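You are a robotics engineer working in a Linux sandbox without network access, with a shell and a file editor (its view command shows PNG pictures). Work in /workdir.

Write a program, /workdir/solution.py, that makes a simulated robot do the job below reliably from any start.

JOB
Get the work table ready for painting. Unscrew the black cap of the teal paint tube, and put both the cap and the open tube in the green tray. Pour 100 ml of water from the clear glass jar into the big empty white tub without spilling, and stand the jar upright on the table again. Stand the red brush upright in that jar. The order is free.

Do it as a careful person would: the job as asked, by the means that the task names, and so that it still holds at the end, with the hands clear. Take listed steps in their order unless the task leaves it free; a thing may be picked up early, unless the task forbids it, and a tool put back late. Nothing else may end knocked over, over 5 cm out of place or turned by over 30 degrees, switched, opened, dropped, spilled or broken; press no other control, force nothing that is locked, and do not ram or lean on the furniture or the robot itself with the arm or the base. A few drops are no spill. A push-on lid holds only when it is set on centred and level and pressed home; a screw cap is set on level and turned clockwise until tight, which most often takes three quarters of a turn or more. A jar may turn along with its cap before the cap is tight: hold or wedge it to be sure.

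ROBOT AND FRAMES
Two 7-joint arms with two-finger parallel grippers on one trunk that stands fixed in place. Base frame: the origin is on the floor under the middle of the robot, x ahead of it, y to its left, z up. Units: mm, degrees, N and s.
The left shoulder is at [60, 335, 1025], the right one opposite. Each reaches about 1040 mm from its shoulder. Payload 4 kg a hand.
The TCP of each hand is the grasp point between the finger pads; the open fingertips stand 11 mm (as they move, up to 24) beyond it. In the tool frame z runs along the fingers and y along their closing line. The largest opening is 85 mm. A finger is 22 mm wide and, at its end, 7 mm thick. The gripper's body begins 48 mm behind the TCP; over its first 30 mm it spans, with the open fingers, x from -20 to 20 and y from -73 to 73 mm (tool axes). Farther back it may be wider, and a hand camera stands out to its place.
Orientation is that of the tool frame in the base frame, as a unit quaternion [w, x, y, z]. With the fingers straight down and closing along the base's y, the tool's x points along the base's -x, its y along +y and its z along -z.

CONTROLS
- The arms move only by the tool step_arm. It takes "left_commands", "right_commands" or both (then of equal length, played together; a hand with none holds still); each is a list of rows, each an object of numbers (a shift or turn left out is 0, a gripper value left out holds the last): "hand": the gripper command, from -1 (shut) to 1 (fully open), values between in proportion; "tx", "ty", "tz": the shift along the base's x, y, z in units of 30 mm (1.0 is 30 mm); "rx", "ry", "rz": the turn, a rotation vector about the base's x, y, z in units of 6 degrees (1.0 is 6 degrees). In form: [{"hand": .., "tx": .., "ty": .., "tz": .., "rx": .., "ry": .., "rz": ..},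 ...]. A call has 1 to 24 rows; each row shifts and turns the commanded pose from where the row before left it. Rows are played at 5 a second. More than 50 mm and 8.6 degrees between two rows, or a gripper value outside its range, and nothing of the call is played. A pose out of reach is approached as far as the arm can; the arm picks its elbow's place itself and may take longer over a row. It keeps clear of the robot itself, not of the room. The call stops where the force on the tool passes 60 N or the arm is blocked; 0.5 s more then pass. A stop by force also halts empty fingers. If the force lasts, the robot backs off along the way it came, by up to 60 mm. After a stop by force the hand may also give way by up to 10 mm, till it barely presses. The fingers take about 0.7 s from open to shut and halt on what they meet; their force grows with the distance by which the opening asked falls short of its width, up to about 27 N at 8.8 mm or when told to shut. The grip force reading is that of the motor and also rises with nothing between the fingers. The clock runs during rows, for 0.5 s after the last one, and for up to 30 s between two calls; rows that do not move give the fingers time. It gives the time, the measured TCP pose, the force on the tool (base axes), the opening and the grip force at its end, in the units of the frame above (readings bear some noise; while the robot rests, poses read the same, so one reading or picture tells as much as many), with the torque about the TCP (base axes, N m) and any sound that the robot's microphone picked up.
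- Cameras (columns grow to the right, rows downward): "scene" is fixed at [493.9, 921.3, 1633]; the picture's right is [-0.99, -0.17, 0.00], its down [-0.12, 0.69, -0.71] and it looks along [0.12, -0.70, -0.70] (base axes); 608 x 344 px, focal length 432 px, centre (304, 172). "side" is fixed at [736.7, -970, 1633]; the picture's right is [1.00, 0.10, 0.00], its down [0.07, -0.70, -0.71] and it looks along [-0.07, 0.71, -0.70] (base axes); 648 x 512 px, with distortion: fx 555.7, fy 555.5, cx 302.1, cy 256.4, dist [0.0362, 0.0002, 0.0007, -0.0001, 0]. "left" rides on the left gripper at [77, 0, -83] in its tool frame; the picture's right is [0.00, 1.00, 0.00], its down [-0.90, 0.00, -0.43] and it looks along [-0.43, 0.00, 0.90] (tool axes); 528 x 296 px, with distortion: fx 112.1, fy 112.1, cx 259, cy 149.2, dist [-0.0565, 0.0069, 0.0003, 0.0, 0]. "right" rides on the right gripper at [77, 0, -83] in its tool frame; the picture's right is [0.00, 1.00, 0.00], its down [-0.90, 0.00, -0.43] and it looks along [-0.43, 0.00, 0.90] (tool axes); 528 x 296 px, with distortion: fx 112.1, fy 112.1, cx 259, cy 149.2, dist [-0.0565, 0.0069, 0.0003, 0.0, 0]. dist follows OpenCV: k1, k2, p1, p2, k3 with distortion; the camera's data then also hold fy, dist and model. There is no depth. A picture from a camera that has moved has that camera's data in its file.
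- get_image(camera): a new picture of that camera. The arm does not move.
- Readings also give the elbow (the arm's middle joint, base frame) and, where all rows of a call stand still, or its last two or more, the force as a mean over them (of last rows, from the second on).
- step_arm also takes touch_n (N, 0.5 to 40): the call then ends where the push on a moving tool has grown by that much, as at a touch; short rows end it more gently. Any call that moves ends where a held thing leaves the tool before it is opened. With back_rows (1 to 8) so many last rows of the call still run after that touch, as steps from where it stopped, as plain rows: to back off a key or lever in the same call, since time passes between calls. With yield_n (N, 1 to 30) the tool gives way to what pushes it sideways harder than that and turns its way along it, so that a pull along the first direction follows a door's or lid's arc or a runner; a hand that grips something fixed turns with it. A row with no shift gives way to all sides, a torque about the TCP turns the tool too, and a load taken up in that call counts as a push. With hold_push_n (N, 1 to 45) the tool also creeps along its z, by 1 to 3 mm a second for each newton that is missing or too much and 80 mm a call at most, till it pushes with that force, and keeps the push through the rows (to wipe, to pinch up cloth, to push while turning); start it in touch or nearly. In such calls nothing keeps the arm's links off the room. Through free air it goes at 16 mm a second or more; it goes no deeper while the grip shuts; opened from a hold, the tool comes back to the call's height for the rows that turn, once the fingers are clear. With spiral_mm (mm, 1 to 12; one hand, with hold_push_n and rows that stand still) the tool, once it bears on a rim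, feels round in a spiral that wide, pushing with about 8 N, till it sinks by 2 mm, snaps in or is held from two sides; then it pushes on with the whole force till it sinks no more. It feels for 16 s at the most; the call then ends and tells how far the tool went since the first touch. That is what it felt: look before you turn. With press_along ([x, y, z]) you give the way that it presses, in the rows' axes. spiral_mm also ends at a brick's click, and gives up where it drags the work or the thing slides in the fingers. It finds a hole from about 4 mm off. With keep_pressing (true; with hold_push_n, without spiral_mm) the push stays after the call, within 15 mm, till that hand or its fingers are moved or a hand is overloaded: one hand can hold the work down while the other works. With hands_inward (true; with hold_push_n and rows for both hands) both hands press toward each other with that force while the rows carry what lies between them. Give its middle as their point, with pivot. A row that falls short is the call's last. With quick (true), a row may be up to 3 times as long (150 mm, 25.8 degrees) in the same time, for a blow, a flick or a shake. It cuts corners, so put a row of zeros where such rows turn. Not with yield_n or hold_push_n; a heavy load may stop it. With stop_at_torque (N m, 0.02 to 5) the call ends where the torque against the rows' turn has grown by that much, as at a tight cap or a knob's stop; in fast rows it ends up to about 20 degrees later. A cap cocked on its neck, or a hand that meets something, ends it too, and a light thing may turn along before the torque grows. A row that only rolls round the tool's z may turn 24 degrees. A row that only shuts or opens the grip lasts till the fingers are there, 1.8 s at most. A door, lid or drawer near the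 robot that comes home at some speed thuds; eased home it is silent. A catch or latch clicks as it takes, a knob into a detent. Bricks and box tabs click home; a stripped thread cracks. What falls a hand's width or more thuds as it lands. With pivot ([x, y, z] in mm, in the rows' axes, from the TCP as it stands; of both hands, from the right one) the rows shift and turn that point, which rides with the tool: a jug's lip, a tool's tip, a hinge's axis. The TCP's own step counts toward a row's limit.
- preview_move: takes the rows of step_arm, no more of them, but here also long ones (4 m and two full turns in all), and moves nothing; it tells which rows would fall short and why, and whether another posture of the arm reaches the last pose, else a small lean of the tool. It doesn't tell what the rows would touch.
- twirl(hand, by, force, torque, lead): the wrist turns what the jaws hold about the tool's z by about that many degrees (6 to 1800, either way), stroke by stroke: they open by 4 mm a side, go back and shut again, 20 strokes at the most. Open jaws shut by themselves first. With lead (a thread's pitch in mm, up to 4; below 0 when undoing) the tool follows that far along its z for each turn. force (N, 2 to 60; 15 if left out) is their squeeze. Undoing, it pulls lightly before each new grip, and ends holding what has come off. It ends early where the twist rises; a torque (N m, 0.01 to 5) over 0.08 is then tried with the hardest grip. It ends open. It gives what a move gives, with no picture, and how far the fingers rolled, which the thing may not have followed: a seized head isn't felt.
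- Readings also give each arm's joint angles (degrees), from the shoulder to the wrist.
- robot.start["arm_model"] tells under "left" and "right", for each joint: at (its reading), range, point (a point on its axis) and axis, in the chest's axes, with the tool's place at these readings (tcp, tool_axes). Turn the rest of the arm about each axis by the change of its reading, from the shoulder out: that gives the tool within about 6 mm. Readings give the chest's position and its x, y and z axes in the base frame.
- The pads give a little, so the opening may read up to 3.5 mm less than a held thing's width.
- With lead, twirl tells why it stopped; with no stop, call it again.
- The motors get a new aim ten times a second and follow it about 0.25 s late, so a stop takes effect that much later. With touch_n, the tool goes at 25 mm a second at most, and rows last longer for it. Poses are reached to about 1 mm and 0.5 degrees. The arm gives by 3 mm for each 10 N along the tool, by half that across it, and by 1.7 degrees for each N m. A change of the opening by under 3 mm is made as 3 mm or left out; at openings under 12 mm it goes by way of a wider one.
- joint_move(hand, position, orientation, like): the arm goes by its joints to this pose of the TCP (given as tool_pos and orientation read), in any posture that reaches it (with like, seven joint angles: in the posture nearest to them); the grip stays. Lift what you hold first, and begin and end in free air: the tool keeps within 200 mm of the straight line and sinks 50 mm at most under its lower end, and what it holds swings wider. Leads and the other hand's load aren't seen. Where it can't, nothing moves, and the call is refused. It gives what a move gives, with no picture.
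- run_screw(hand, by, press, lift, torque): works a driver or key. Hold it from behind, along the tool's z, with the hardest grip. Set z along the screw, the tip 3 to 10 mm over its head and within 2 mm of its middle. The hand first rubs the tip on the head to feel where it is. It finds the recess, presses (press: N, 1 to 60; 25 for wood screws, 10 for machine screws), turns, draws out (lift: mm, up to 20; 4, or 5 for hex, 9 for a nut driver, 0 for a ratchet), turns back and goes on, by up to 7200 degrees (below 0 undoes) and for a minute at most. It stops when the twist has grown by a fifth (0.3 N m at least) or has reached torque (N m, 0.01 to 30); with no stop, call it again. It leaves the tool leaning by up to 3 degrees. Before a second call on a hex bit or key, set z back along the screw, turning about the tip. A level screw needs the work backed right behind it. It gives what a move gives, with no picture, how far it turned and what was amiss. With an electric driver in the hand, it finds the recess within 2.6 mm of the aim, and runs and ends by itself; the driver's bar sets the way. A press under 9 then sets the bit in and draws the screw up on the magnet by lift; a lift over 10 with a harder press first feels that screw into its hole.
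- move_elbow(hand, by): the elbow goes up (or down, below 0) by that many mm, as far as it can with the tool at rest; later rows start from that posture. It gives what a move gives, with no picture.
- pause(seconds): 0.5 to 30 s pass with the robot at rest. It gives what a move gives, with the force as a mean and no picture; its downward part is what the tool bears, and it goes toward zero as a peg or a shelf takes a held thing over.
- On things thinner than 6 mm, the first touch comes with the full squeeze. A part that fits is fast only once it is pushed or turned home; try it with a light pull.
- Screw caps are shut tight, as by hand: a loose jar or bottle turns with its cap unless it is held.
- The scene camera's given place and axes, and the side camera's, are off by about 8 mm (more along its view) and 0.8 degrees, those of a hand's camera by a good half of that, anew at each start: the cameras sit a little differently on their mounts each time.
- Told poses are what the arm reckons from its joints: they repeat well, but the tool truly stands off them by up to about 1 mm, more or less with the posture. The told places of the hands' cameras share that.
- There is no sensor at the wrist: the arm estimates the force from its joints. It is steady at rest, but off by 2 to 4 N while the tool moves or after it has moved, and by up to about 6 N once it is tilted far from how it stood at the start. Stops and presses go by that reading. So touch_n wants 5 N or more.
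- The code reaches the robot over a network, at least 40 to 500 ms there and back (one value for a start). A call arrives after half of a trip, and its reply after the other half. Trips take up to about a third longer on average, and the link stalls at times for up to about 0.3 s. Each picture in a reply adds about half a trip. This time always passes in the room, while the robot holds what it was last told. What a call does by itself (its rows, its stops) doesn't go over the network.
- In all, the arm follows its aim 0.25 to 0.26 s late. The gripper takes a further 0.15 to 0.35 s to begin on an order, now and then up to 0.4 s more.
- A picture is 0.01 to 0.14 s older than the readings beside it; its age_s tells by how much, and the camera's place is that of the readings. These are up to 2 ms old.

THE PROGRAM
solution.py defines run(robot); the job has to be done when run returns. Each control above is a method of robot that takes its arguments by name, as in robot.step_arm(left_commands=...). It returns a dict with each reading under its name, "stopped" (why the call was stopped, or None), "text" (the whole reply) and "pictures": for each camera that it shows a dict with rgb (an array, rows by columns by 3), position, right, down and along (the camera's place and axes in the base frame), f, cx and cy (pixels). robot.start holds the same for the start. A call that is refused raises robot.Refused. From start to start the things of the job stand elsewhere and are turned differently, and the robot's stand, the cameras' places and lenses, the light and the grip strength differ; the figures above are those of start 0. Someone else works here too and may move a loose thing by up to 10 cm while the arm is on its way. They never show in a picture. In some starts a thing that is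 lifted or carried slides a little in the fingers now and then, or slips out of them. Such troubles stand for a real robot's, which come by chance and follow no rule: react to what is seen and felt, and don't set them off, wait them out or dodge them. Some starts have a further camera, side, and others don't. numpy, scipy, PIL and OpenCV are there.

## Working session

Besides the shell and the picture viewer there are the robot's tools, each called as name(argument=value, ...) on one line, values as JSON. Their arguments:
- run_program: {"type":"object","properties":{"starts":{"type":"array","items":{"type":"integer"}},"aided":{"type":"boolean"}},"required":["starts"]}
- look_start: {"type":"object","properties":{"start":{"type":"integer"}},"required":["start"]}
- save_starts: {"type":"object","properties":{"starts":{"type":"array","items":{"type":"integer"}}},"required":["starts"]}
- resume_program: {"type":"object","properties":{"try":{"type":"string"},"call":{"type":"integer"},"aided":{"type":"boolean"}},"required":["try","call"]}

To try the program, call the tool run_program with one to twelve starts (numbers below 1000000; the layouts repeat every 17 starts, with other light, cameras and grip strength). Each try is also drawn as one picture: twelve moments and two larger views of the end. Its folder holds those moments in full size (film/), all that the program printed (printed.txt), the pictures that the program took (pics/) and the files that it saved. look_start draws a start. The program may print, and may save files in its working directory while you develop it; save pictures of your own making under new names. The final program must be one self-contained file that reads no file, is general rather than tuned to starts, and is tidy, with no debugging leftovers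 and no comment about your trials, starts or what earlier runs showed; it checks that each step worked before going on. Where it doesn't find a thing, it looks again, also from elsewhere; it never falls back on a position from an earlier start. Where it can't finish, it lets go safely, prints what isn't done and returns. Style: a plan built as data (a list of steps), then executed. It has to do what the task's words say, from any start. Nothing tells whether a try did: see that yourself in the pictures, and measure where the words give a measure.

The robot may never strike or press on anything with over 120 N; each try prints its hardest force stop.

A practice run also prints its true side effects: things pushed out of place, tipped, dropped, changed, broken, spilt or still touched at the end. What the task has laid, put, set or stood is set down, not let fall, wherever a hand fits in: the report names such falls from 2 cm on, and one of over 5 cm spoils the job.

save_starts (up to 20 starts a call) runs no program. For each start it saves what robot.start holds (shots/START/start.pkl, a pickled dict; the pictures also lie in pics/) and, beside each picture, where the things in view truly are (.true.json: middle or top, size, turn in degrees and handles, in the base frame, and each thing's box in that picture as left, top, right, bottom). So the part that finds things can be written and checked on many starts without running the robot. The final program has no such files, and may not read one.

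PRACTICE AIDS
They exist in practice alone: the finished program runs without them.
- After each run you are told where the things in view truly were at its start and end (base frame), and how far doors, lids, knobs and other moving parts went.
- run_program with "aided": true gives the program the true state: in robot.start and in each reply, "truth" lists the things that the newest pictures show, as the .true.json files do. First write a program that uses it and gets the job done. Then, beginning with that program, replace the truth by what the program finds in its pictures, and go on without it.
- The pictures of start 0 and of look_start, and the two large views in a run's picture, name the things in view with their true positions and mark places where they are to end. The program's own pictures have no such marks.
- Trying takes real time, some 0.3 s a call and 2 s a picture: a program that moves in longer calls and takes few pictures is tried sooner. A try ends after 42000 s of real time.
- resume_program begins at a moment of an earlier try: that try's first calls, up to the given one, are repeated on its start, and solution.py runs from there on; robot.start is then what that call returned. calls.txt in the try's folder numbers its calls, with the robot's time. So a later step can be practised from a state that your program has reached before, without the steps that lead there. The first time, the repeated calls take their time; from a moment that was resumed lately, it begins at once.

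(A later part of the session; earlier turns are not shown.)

run_program(starts=[204,205,206,207,208,209,210,211,212,213,214,215])

```text
start 204: the program ran to its end; ended at 233 s after 97 calls; force stops 0; side effects: none; picture: runs/026_start204/film.png
truly, at the start (base frame, mm): paint tube middle [637.0, -127.0, 754.0], turned 90.0 degrees; letter tray middle [830.0, -310.0, 757.0], turned 90.0 degrees; rinsing jar middle [639.0, 29.0, 790.0], turned 139.0 degrees; mixing tub middle [586.0, 449.0, 819.0], turned -42.0 degrees; work table top [850.0, 0.0, 740.0], turned 0.0 degrees; flat brush middle [921.0, 70.0, 855.0], turned 110.0 degrees
truly, at the end (base frame, mm): paint tube middle [827.0, -328.0, 758.0], turned 75.0 degrees; letter tray middle [831.0, -310.0, 757.0], turned 90.0 degrees; rinsing jar middle [674.0, 29.0, 790.0], turned 129.0 degrees; mixing tub middle [586.0, 449.0, 819.0], turned -42.0 degrees; work table top [850.0, 0.0, 740.0], turned 0.0 degrees; flat brush middle [701.0, 12.0, 852.0], turned 52.0 degrees; yellow paint pot lid middle [765.0, -80.0, 789.0], turned -90.0 degrees; gesso pot lid middle [760.0, 108.0, 789.0], turned -90.0 degrees; tube cap middle [784.0, -224.0, 756.0], turned -94.0 degrees; yellow paint pot middle [765.0, -80.0, 766.0], turned -90.0 degrees; gesso pot middle [760.0, 108.0, 766.0], turned -90.0 degrees; varnish pot lid middle [795.0, 210.0, 789.0], turned -90.0 degrees; green paint pot lid middle [800.0, 12.0, 789.0], turned -90.0 degrees; varnish pot middle [795.0, 210.0, 766.0], turned -90.0 degrees; green paint pot middle [800.0, 12.0, 766.0], turned -90.0 degrees; sponge middle [785.0, 320.0, 756.0]
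truly, parts that move: small spray bottle trigger turns from 0 (shut) to 20 (open) degrees: -0 at the start, -0 to -0 on the way, -0 at the end
The jar has given 99 ml.
The brush leans in the jar by 6 degrees.
The job is done.

start 205: the program ran to its end; ended at 217 s after 96 calls; force stops 0; side effects: none; picture: runs/026_start205/film.png
truly, at the start (base frame, mm): paint tube middle [587.0, -127.0, 754.0], turned 90.0 degrees; letter tray middle [780.0, -310.0, 757.0], turned 90.0 degrees; rinsing jar middle [586.0, 105.0, 790.0], turned 121.0 degrees; mixing tub middle [549.0, 371.0, 819.0], turned -61.0 degrees; work table top [800.0, 0.0, 740.0], turned 0.0 degrees; flat brush middle [871.0, 70.0, 855.0], turned 110.0 degrees
truly, at the end (base frame, mm): paint tube middle [782.0, -340.0, 758.0], turned 90.0 degrees; letter tray middle [780.0, -310.0, 757.0], turned 90.0 degrees; rinsing jar middle [599.0, 105.0, 790.0], turned 121.0 degrees; mixing tub middle [549.0, 371.0, 819.0], turned -61.0 degrees; work table top [800.0, 0.0, 740.0], turned 0.0 degrees; flat brush middle [629.0, 93.0, 851.0], turned 55.0 degrees; yellow paint pot lid middle [715.0, -80.0, 789.0], turned -90.0 degrees; yellow paint pot middle [715.0, -80.0, 766.0], turned -90.0 degrees; green paint pot lid middle [750.0, 12.0, 789.0], turned -90.0 degrees; tube cap middle [715.0, -215.0, 756.0], turned -118.0 degrees; green paint pot middle [750.0, 12.0, 766.0], turned -90.0 degrees; gesso pot lid middle [710.0, 108.0, 789.0], turned -90.0 degrees; gesso pot middle [710.0, 108.0, 766.0], turned -90.0 degrees; varnish pot lid middle [745.0, 210.0, 789.0], turned -90.0 degrees; varnish pot middle [745.0, 210.0, 766.0], turned -90.0 degrees; brush pot middle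 [845.0, 60.0, 792.0], turned 0.0 degrees
truly, parts that move: small spray bottle trigger turns from 0 (shut) to 20 (open) degrees: -0 at the start, -0 to -0 on the way, -0 at the end
The jar has given 103 ml.
The brush leans in the jar by 8 degrees.
The job is done.

start 206: the program ran to its end; ended at 202 s after 96 calls; force stops 0; side effects: none; picture: runs/026_start206/film.png
truly, at the start (base frame, mm): paint tube middle [587.0, -127.0, 754.0], turned 90.0 degrees; letter tray middle [720.0, -381.0, 757.0], turned -174.0 degrees; rinsing jar middle [598.0, 27.0, 790.0], turned 143.0 degrees; mixing tub middle [509.0, 223.0, 819.0], turned 93.0 degrees; work table top [800.0, 0.0, 740.0], turned 0.0 degrees; flat brush middle [871.0, 70.0, 855.0], turned 110.0 degrees; gesso pot lid middle [710.0, 108.0, 789.0], turned -90.0 degrees
truly, at the end (base frame, mm): paint tube middle [733.0, -393.0, 758.0], turned 72.0 degrees; letter tray middle [721.0, -382.0, 757.0], turned -174.0 degrees; rinsing jar middle [634.0, 27.0, 790.0], turned 138.0 degrees; mixing tub middle [509.0, 223.0, 819.0], turned 93.0 degrees; work table top [800.0, 0.0, 740.0], turned 0.0 degrees; flat brush middle [660.0, 7.0, 852.0], turned 50.0 degrees; yellow paint pot lid middle [715.0, -80.0, 789.0], turned -90.0 degrees; tube cap middle [640.0, -326.0, 756.0], turned -118.0 degrees; yellow paint pot middle [715.0, -80.0, 766.0], turned -90.0 degrees; gesso pot lid middle [710.0, 108.0, 789.0], turned -90.0 degrees; gesso pot middle [710.0, 108.0, 766.0], turned -90.0 degrees; green paint pot lid middle [750.0, 12.0, 789.0], turned -90.0 degrees; varnish pot lid middle [745.0, 210.0, 789.0], turned -90.0 degrees; green paint pot middle [750.0, 12.0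, 766.0], turned -90.0 degrees; varnish pot middle [745.0, 210.0, 766.0], turned -90.0 degrees; sponge middle [735.0, 320.0, 756.0]
truly, parts that move: small spray bottle trigger turns from 0 (shut) to 20 (open) degrees: -0 at the start, -0 to -0 on the way, -0 at the end
The jar has given 96 ml.
The brush leans in the jar by 6 degrees.
The job is done.

start 207: the program ran to its end; ended at 216 s after 96 calls; force stops 0; side effects: none; picture: runs/026_start207/film.png
truly, at the start (base frame, mm): paint tube middle [537.0, -177.0, 754.0], turned 90.0 degrees; letter tray middle [602.0, -429.0, 757.0], turned 170.0 degrees; rinsing jar middle [394.0, -48.0, 790.0], turned -169.0 degrees; mixing tub middle [438.0, 331.0, 819.0], turned -100.0 degrees; work table top [750.0, -50.0, 740.0], turned 0.0 degrees; flat brush middle [821.0, 20.0, 855.0], turned 110.0 degrees; gesso pot lid middle [660.0, 58.0, 789.0], turned -90.0 degrees; varnish pot lid middle [695.0, 160.0, 789.0], turned -90.0 degrees; gesso pot middle [660.0, 58.0, 766.0], turned -90.0 degrees; varnish pot middle [695.0, 160.0, 766.0], turned -90.0 degrees; small spray bottle trigger middle [830.0, 224.0, 920.0], turned to -0.0 degrees (shut 0.0, open 20.0); sponge middle [685.0, 270.0, 756.0]
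truly, at the end (base frame, mm): paint tube middle [617.0, -424.0, 758.0], turned 74.0 degrees; letter tray middle [602.0, -429.0, 757.0], turned 170.0 degrees; rinsing jar middle [430.0, -48.0, 790.0], turned -170.0 degrees; mixing tub middle [438.0, 331.0, 819.0], turned -100.0 degrees; work table top [750.0, -50.0, 740.0], turned 0.0 degrees; flat brush middle [461.0, -58.0, 851.0], turned 68.0 degrees; yellow paint pot lid middle [665.0, -130.0, 789.0], turned -90.0 degrees; gesso pot lid middle [660.0, 58.0, 789.0], turned -90.0 degrees; yellow paint pot middle [665.0, -130.0, 766.0], turned -90.0 degrees; tube cap middle [517.0, -389.0, 756.0], turned -136.0 degrees; gesso pot middle [660.0, 58.0, 766.0], turned -90.0 degrees; green paint pot lid middle [700.0, -38.0, 789.0], turned -90.0 degrees; varnish pot lid middle [695.0, 160.0, 789.0], turned -90.0 degrees; green paint pot middle [700.0, -38.0, 766.0], turned -90.0 degrees; varnish pot middle [695.0, 160.0, 766.0], turned -90.0 degrees; brush pot middle [795.0, 10.0, 792.0], turned 0.0 degrees
truly, parts that move: small spray bottle trigger turns from 0 (shut) to 20 (open) degrees: -0 at the start, -0 to -0 on the way, -0 at the end
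The jar has given 102 ml.
The brush leans in the jar by 8 degrees.
The job is done.

start 208: the program ran to its end; ended at 209 s after 96 calls; force stops 0; side effects: none; picture: runs/026_start208/film.png
truly, at the start (base frame, mm): paint tube middle [537.0, -77.0, 754.0], turned 90.0 degrees; letter tray middle [583.0, -356.0, 757.0], turned -154.0 degrees; rinsing jar middle [393.0, 131.0, 790.0], turned -57.0 degrees; mixing tub middle [457.0, 330.0, 819.0], turned -126.0 degrees; work table top [750.0, 50.0, 740.0], turned 0.0 degrees; flat brush middle [821.0, 120.0, 855.0], turned 110.0 degrees
truly, at the end (base frame, mm): paint tube middle [599.0, -401.0, 758.0], turned 75.0 degrees; letter tray middle [584.0, -357.0, 757.0], turned -154.0 degrees; rinsing jar middle [428.0, 132.0, 790.0], turned -56.0 degrees; mixing tub middle [457.0, 330.0, 819.0], turned -126.0 degrees; work table top [750.0, 50.0, 740.0], turned 0.0 degrees; flat brush middle [456.0, 113.0, 851.0], turned 54.0 degrees; yellow paint pot lid middle [665.0, -30.0, 789.0], turned -90.0 degrees; yellow paint pot middle [665.0, -30.0, 766.0], turned -90.0 degrees; gesso pot lid middle [660.0, 158.0, 789.0], turned -90.0 degrees; green paint pot lid middle [700.0, 62.0, 789.0], turned -90.0 degrees; varnish pot lid middle [695.0, 260.0, 789.0], turned -90.0 degrees; gesso pot middle [660.0, 158.0, 766.0], turned -90.0 degrees; green paint pot middle [700.0, 62.0, 766.0], turned -90.0 degrees; varnish pot middle [695.0, 260.0, 766.0], turned -90.0 degrees; small spray bottle trigger middle [830.0, 324.0, 920.0], turned to -0.0 degrees (shut 0.0, open 20.0); sponge middle [685.0, 370.0, 756.0]
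truly, parts that move: small spray bottle trigger turns from 0 (shut) to 20 (open) degrees: -0 at the start, -0 to -0 on the way, -0 at the end
The jar has given 96 ml.
The brush leans in the jar by 13 degrees.
The job is done.

start 209: the program ran to its end; ended at 213 s after 96 calls; force stops 0; side effects: none; picture: runs/026_start209/film.png
truly, at the start (base frame, mm): paint tube middle [587.0, -127.0, 754.0], turned 90.0 degrees; letter tray middle [716.0, -448.0, 757.0], turned -169.0 degrees; rinsing jar middle [553.0, 78.0, 790.0], turned 23.0 degrees; mixing tub middle [520.0, 421.0, 819.0], turned 126.0 degrees; work table top [800.0, 0.0, 740.0], turned 0.0 degrees; flat brush middle [871.0, 70.0, 855.0], turned 110.0 degrees; tube cap middle [640.0, -73.0, 760.0], turned 90.0 degrees; yellow paint pot lid middle [715.0, -80.0, 789.0], turned -90.0 degrees
truly, at the end (base frame, mm): paint tube middle [714.0, -470.0, 758.0], turned 75.0 degrees; letter tray middle [716.0, -449.0, 757.0], turned -169.0 degrees; rinsing jar middle [589.0, 78.0, 790.0], turned 23.0 degrees; mixing tub middle [520.0, 421.0, 819.0], turned 126.0 degrees; work table top [800.0, 0.0, 740.0], turned 0.0 degrees; flat brush middle [614.0, 59.0, 852.0], turned 62.0 degrees; yellow paint pot lid middle [715.0, -80.0, 789.0], turned -90.0 degrees; yellow paint pot middle [715.0, -80.0, 766.0], turned -90.0 degrees; green paint pot lid middle [750.0, 12.0, 789.0], turned -90.0 degrees; green paint pot middle [750.0, 12.0, 766.0], turned -90.0 degrees; gesso pot lid middle [710.0, 108.0, 789.0], turned -90.0 degrees; gesso pot middle [710.0, 108.0, 766.0], turned -90.0 degrees; varnish pot lid middle [745.0, 210.0, 789.0], turned -90.0 degrees; tube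 cap middle [625.0, -406.0, 756.0], turned -139.0 degrees; varnish pot middle [745.0, 210.0, 766.0], turned -90.0 degrees; brush pot middle [845.0, 60.0, 792.0], turned 0.0 degrees
truly, parts that move: small spray bottle trigger turns from 0 (shut) to 20 (open) degrees: -0 at the start, -0 to -0 on the way, -0 at the end; softbox switch turns from -9 (shut) to 9 (open) degrees: 9 at the start, 9 to 9 on the way, 9 at the end
The jar has given 99 ml.
The brush leans in the jar by 7 degrees.
The job is done.

start 210: the program ran to its end; ended at 196 s after 96 calls; force stops 0; side effects: none; picture: runs/026_start210/film.png
truly, at the start (base frame, mm): paint tube middle [587.0, -77.0, 754.0], turned 90.0 degrees; letter tray middle [780.0, -260.0, 757.0], turned 90.0 degrees; rinsing jar middle [571.0, 166.0, 790.0], turned -1.0 degrees; mixing tub middle [546.0, 357.0, 819.0], turned 173.0 degrees; work table top [800.0, 50.0, 740.0], turned 0.0 degrees; flat brush middle [871.0, 120.0, 855.0], turned 110.0 degrees
truly, at the end (base frame, mm): paint tube middle [775.0, -291.0, 758.0], turned 89.0 degrees; letter tray middle [781.0, -261.0, 757.0], turned 90.0 degrees; rinsing jar middle [596.0, 167.0, 790.0], turned -1.0 degrees; mixing tub middle [546.0, 357.0, 819.0], turned 173.0 degrees; work table top [800.0, 50.0, 740.0], turned 0.0 degrees; flat brush middle [625.0, 150.0, 852.0], turned 52.0 degrees; yellow paint pot lid middle [715.0, -30.0, 789.0], turned -90.0 degrees; yellow paint pot middle [715.0, -30.0, 766.0], turned -90.0 degrees; tube cap middle [717.0, -228.0, 756.0], turned -101.0 degrees; green paint pot lid middle [750.0, 62.0, 789.0], turned -90.0 degrees; green paint pot middle [750.0, 62.0, 766.0], turned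 -90.0 degrees; gesso pot lid middle [710.0, 158.0, 789.0], turned -90.0 degrees; varnish pot lid middle [745.0, 260.0, 789.0], turned -90.0 degrees; gesso pot middle [710.0, 158.0, 766.0], turned -90.0 degrees; varnish pot middle [745.0, 260.0, 766.0], turned -90.0 degrees; sponge middle [735.0, 370.0, 756.0]
truly, parts that move: small spray bottle trigger turns from 0 (shut) to 20 (open) degrees: -0 at the start, -0 to -0 on the way, -0 at the end
The jar has given 102 ml.
The brush leans in the jar by 7 degrees.
The job is done.

start 211: the program ran to its end; ended at 190 s after 96 calls; force stops 0; side effects: none; picture: runs/026_start211/film.png
truly, at the start (base frame, mm): paint tube middle [537.0, -177.0, 754.0], turned 90.0 degrees; letter tray middle [730.0, -360.0, 757.0], turned 90.0 degrees; rinsing jar middle [408.0, 55.0, 790.0], turned 133.0 degrees; mixing tub middle [459.0, 375.0, 819.0], turned 107.0 degrees; work table top [750.0, -50.0, 740.0], turned 0.0 degrees; flat brush middle [821.0, 20.0, 855.0], turned 110.0 degrees; tube cap middle [590.0, -123.0, 760.0], turned 90.0 degrees; yellow paint pot lid middle [665.0, -130.0, 789.0], turned -90.0 degrees; yellow paint pot middle [665.0, -130.0, 766.0], turned -90.0 degrees; green paint pot lid middle [700.0, -38.0, 789.0], turned -90.0 degrees
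truly, at the end (base frame, mm): paint tube middle [728.0, -385.0, 758.0], turned 88.0 degrees; letter tray middle [730.0, -360.0, 757.0], turned 90.0 degrees; rinsing jar middle [445.0, 55.0, 790.0], turned 133.0 degrees; mixing tub middle [459.0, 375.0, 819.0], turned 107.0 degrees; work table top [750.0, -50.0, 740.0], turned 0.0 degrees; flat brush middle [475.0, 41.0, 852.0], turned 66.0 degrees; yellow paint pot lid middle [665.0, -130.0, 789.0], turned -90.0 degrees; yellow paint pot middle [665.0, -130.0, 766.0], turned -90.0 degrees; green paint pot lid middle [700.0, -38.0, 789.0], turned -90.0 degrees; gesso pot lid middle [660.0, 58.0, 789.0], turned -90.0 degrees; tube cap middle [674.0, -265.0, 756.0], turned -112.0 degrees; varnish pot lid middle [695.0, 160.0, 789.0], turned -90.0 degrees; green paint pot middle [700.0, -38.0, 766.0], turned -90.0 degrees; gesso pot middle [660.0, 58.0, 766.0], turned -90.0 degrees; varnish pot middle [695.0, 160.0, 766.0], turned -90.0 degrees; small spray bottle trigger middle [830.0, 224.0, 920.0], turned to -0.0 degrees (shut 0.0, open 20.0)
truly, parts that move: small spray bottle trigger turns from 0 (shut) to 20 (open) degrees: -0 at the start, -0 to -0 on the way, -0 at the end
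The jar has given 99 ml.
The brush leans in the jar by 9 degrees.
The job is done.

start 212: the program ran to its end; ended at 191 s after 96 calls; force stops 0; side effects: none; picture: runs/026_start212/film.png
truly, at the start (base frame, mm): paint tube middle [587.0, -127.0, 754.0], turned 90.0 degrees; letter tray middle [780.0, -310.0, 757.0], turned 90.0 degrees; rinsing jar middle [450.0, 69.0, 790.0], turned 73.0 degrees; mixing tub middle [491.0, 415.0, 819.0], turned 115.0 degrees; work table top [800.0, 0.0, 740.0], turned 0.0 degrees; flat brush middle [871.0, 70.0, 855.0], turned 110.0 degrees; tube cap middle [640.0, -73.0, 760.0], turned 90.0 degrees; yellow paint pot lid middle [715.0, -80.0, 789.0], turned -90.0 degrees
truly, at the end (base frame, mm): paint tube middle [777.0, -340.0, 758.0], turned 89.0 degrees; letter tray middle [780.0, -310.0, 757.0], turned 90.0 degrees; rinsing jar middle [486.0, 70.0, 790.0], turned 78.0 degrees; mixing tub middle [491.0, 415.0, 819.0], turned 115.0 degrees; work table top [800.0, 0.0, 740.0], turned 0.0 degrees; flat brush middle [514.0, 53.0, 852.0], turned 52.0 degrees; yellow paint pot lid middle [715.0, -80.0, 789.0], turned -90.0 degrees; gesso pot lid middle [710.0, 108.0, 789.0], turned -90.0 degrees; yellow paint pot middle [715.0, -80.0, 766.0], turned -90.0 degrees; tube cap middle [726.0, -219.0, 756.0], turned -104.0 degrees; varnish pot lid middle [745.0, 210.0, 789.0], turned -90.0 degrees; gesso pot middle [710.0, 108.0, 766.0], turned -90.0 degrees; green paint pot lid middle [750.0, 12.0, 789.0], turned -90.0 degrees; varnish pot middle [745.0, 210.0, 766.0], turned -90.0 degrees; green paint pot middle [750.0, 12.0, 766.0], turned -90.0 degrees; small spray bottle trigger middle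 [880.0, 274.0, 920.0], turned to -0.0 degrees (shut 0.0, open 20.0)
truly, parts that move: small spray bottle trigger turns from 0 (shut) to 20 (open) degrees: -0 at the start, -0 to -0 on the way, -0 at the end
The jar has given 95 ml.
The brush leans in the jar by 9 degrees.
The job is done.

start 213: the program ran to its end; ended at 209 s after 96 calls; force stops 0; side effects: none; picture: runs/026_start213/film.png
truly, at the start (base frame, mm): paint tube middle [587.0, -177.0, 754.0], turned 90.0 degrees; letter tray middle [780.0, -360.0, 757.0], turned 90.0 degrees; rinsing jar middle [461.0, 20.0, 790.0], turned 23.0 degrees; mixing tub middle [540.0, 248.0, 819.0], turned -51.0 degrees; work table top [800.0, -50.0, 740.0], turned 0.0 degrees; flat brush middle [871.0, 20.0, 855.0], turned 110.0 degrees; gesso pot lid middle [710.0, 58.0, 789.0], turned -90.0 degrees; varnish pot lid middle [745.0, 160.0, 789.0], turned -90.0 degrees
truly, at the end (base frame, mm): paint tube middle [774.0, -388.0, 758.0], turned 88.0 degrees; letter tray middle [781.0, -361.0, 757.0], turned 90.0 degrees; rinsing jar middle [497.0, 20.0, 790.0], turned 23.0 degrees; mixing tub middle [540.0, 248.0, 819.0], turned -51.0 degrees; work table top [800.0, -50.0, 740.0], turned 0.0 degrees; flat brush middle [528.0, 12.0, 852.0], turned 66.0 degrees; yellow paint pot lid middle [715.0, -130.0, 789.0], turned -90.0 degrees; gesso pot lid middle [710.0, 58.0, 789.0], turned -90.0 degrees; yellow paint pot middle [715.0, -130.0, 766.0], turned -90.0 degrees; varnish pot lid middle [745.0, 160.0, 789.0], turned -90.0 degrees; gesso pot middle [710.0, 58.0, 766.0], turned -90.0 degrees; tube cap middle [734.0, -278.0, 756.0], turned -110.0 degrees; green paint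 pot lid middle [750.0, -38.0, 789.0], turned -90.0 degrees; varnish pot middle [745.0, 160.0, 766.0], turned -90.0 degrees; green paint pot middle [750.0, -38.0, 766.0], turned -90.0 degrees; small spray bottle trigger middle [880.0, 224.0, 920.0], turned to -0.0 degrees (shut 0.0, open 20.0)
truly, parts that move: small spray bottle trigger turns from 0 (shut) to 20 (open) degrees: -0 at the start, -0 to -0 on the way, -0 at the end
The jar has given 101 ml.
The brush leans in the jar by 6 degrees.
The job is done.

start 214: the program ran to its end; ended at 191 s after 96 calls; force stops 0; side effects: none; picture: runs/026_start214/film.png
truly, at the start (base frame, mm): paint tube middle [587.0, -127.0, 754.0], turned 90.0 degrees; letter tray middle [693.0, -433.0, 757.0], turned 18.0 degrees; rinsing jar middle [510.0, 12.0, 790.0], turned 94.0 degrees; mixing tub middle [489.0, 226.0, 819.0], turned -72.0 degrees; work table top [800.0, 0.0, 740.0], turned 0.0 degrees; flat brush middle [871.0, 70.0, 855.0], turned 110.0 degrees
truly, at the end (base frame, mm): paint tube middle [708.0, -458.0, 758.0], turned 76.0 degrees; letter tray middle [693.0, -433.0, 757.0], turned 18.0 degrees; rinsing jar middle [548.0, 13.0, 790.0], turned 95.0 degrees; mixing tub middle [489.0, 226.0, 819.0], turned -72.0 degrees; work table top [800.0, 0.0, 740.0], turned 0.0 degrees; flat brush middle [577.0, -2.0, 851.0], turned 58.0 degrees; gesso pot lid middle [710.0, 108.0, 789.0], turned -90.0 degrees; green paint pot lid middle [750.0, 12.0, 789.0], turned -90.0 degrees; yellow paint pot lid middle [715.0, -80.0, 789.0], turned -90.0 degrees; gesso pot middle [710.0, 108.0, 766.0], turned -90.0 degrees; varnish pot lid middle [745.0, 210.0, 789.0], turned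 -90.0 degrees; green paint pot middle [750.0, 12.0, 766.0], turned -90.0 degrees; yellow paint pot middle [715.0, -80.0, 766.0], turned -90.0 degrees; varnish pot middle [745.0, 210.0, 766.0], turned -90.0 degrees; brush pot middle [845.0, 60.0, 792.0], turned 0.0 degrees; tube cap middle [600.0, -407.0, 756.0], turned -130.0 degrees
truly, parts that move: small spray bottle trigger turns from 0 (shut) to 20 (open) degrees: -0 at the start, -0 to -0 on the way, -0 at the end
The jar has given 101 ml.
The brush leans in the jar by 8 degrees.
The job is done.

start 215: the program ran to its end; ended at 191 s after 96 calls; force stops 0; side effects: none; picture: runs/026_start215/film.png
truly, at the start (base frame, mm): paint tube middle [537.0, -177.0, 754.0], turned 90.0 degrees; letter tray middle [667.0, -410.0, 757.0], turned 2.0 degrees; rinsing jar middle [534.0, 36.0, 790.0], turned -72.0 degrees; mixing tub middle [491.0, 379.0, 819.0], turned 47.0 degrees; work table top [750.0, -50.0, 740.0], turned 0.0 degrees; flat brush middle [821.0, 20.0, 855.0], turned 110.0 degrees; tube cap middle [590.0, -123.0, 760.0], turned 90.0 degrees; yellow paint pot lid middle [665.0, -130.0, 789.0], turned -90.0 degrees; gesso pot lid middle [660.0, 58.0, 789.0], turned -90.0 degrees; varnish pot lid middle [695.0, 160.0, 789.0], turned -90.0 degrees; yellow paint pot middle [665.0, -130.0, 766.0], turned -90.0 degrees; gesso pot middle [660.0, 58.0, 766.0], turned -90.0 degrees; varnish pot middle [695.0, 160.0, 766.0], turned -90.0 degrees; sponge middle [685.0, 270.0, 756.0]; green paint pot lid middle [700.0, -38.0, 789.0], turned -90.0 degrees; small spray bottle trigger middle [830.0, 224.0, 920.0], turned to -0.0 degrees (shut 0.0, open 20.0)
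truly, at the end (base frame, mm): paint tube middle [681.0, -422.0, 758.0], turned 74.0 degrees; letter tray middle [667.0, -410.0, 757.0], turned 2.0 degrees; rinsing jar middle [546.0, 35.0, 790.0], turned -63.0 degrees; mixing tub middle [491.0, 379.0, 819.0], turned 47.0 degrees; work table top [750.0, -50.0, 740.0], turned 0.0 degrees; flat brush middle [576.0, 22.0, 852.0], turned 69.0 degrees; yellow paint pot lid middle [665.0, -130.0, 789.0], turned -90.0 degrees; varnish pot lid middle [695.0, 160.0, 789.0], turned -90.0 degrees; gesso pot lid middle [660.0, 58.0, 789.0], turned -90.0 degrees; small spray bottle trigger middle [830.0, 224.0, 920.0], turned to -0.0 degrees (shut 0.0, open 20.0); yellow paint pot middle [665.0, -130.0, 766.0], turned -90.0 degrees; varnish pot middle [695.0, 160.0, 766.0], turned -90.0 degrees; gesso pot middle [660.0, 58.0, 766.0], turned -90.0 degrees; green paint pot lid middle [700.0, -38.0, 789.0], turned -90.0 degrees; tube cap middle [597.0, -345.0, 756.0], turned -131.0 degrees; green paint pot middle [700.0, -38.0, 766.0], turned -90.0 degrees
truly, parts that move: small spray bottle trigger turns from 0 (shut) to 20 (open) degrees: -0 at the start, -0 to -0 on the way, -0 at the end
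The jar has given 97 ml.
The brush leans in the jar by 7 degrees.
The job is done.
```

```bash
cd /workdir && md5sum solution.py runs/026_start208/solution.py && python3 -c "
from PIL import Image
Image.open('runs/026_start208/film.png').crop((0,400,1280,1000)).save('v/end208.png')"
```

```text
be1d264b64ecee0a641797cd98df1e48  solution.py
be1d264b64ecee0a641797cd98df1e48  runs/026_start208/solution.py
```

View /workdir/v/end208.png

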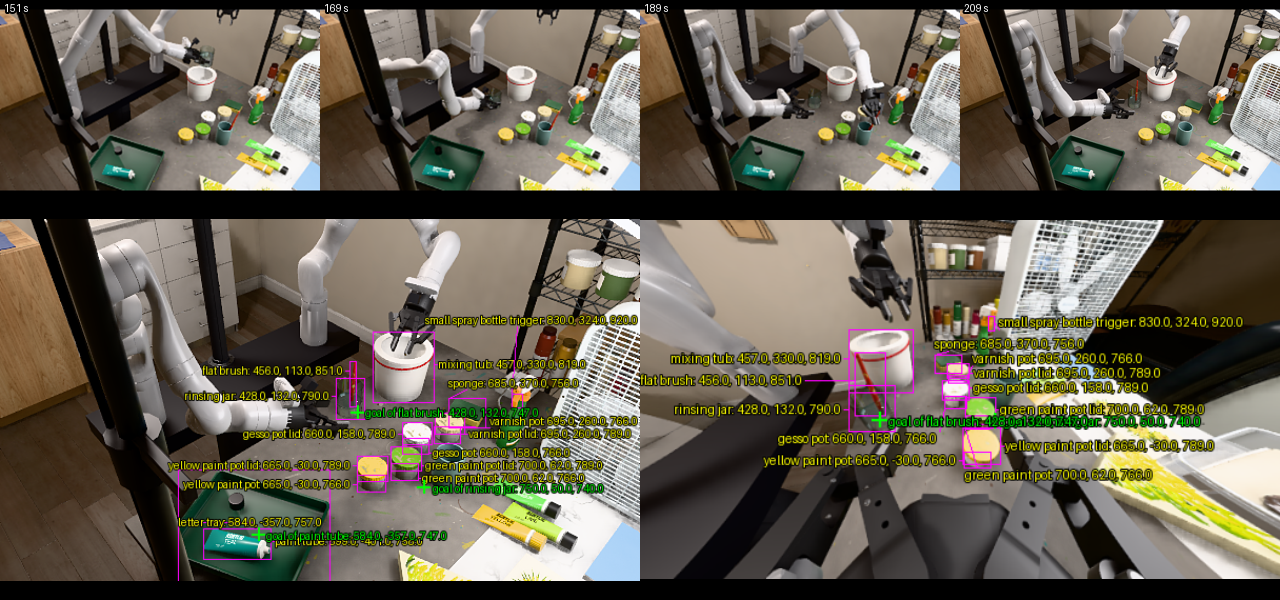

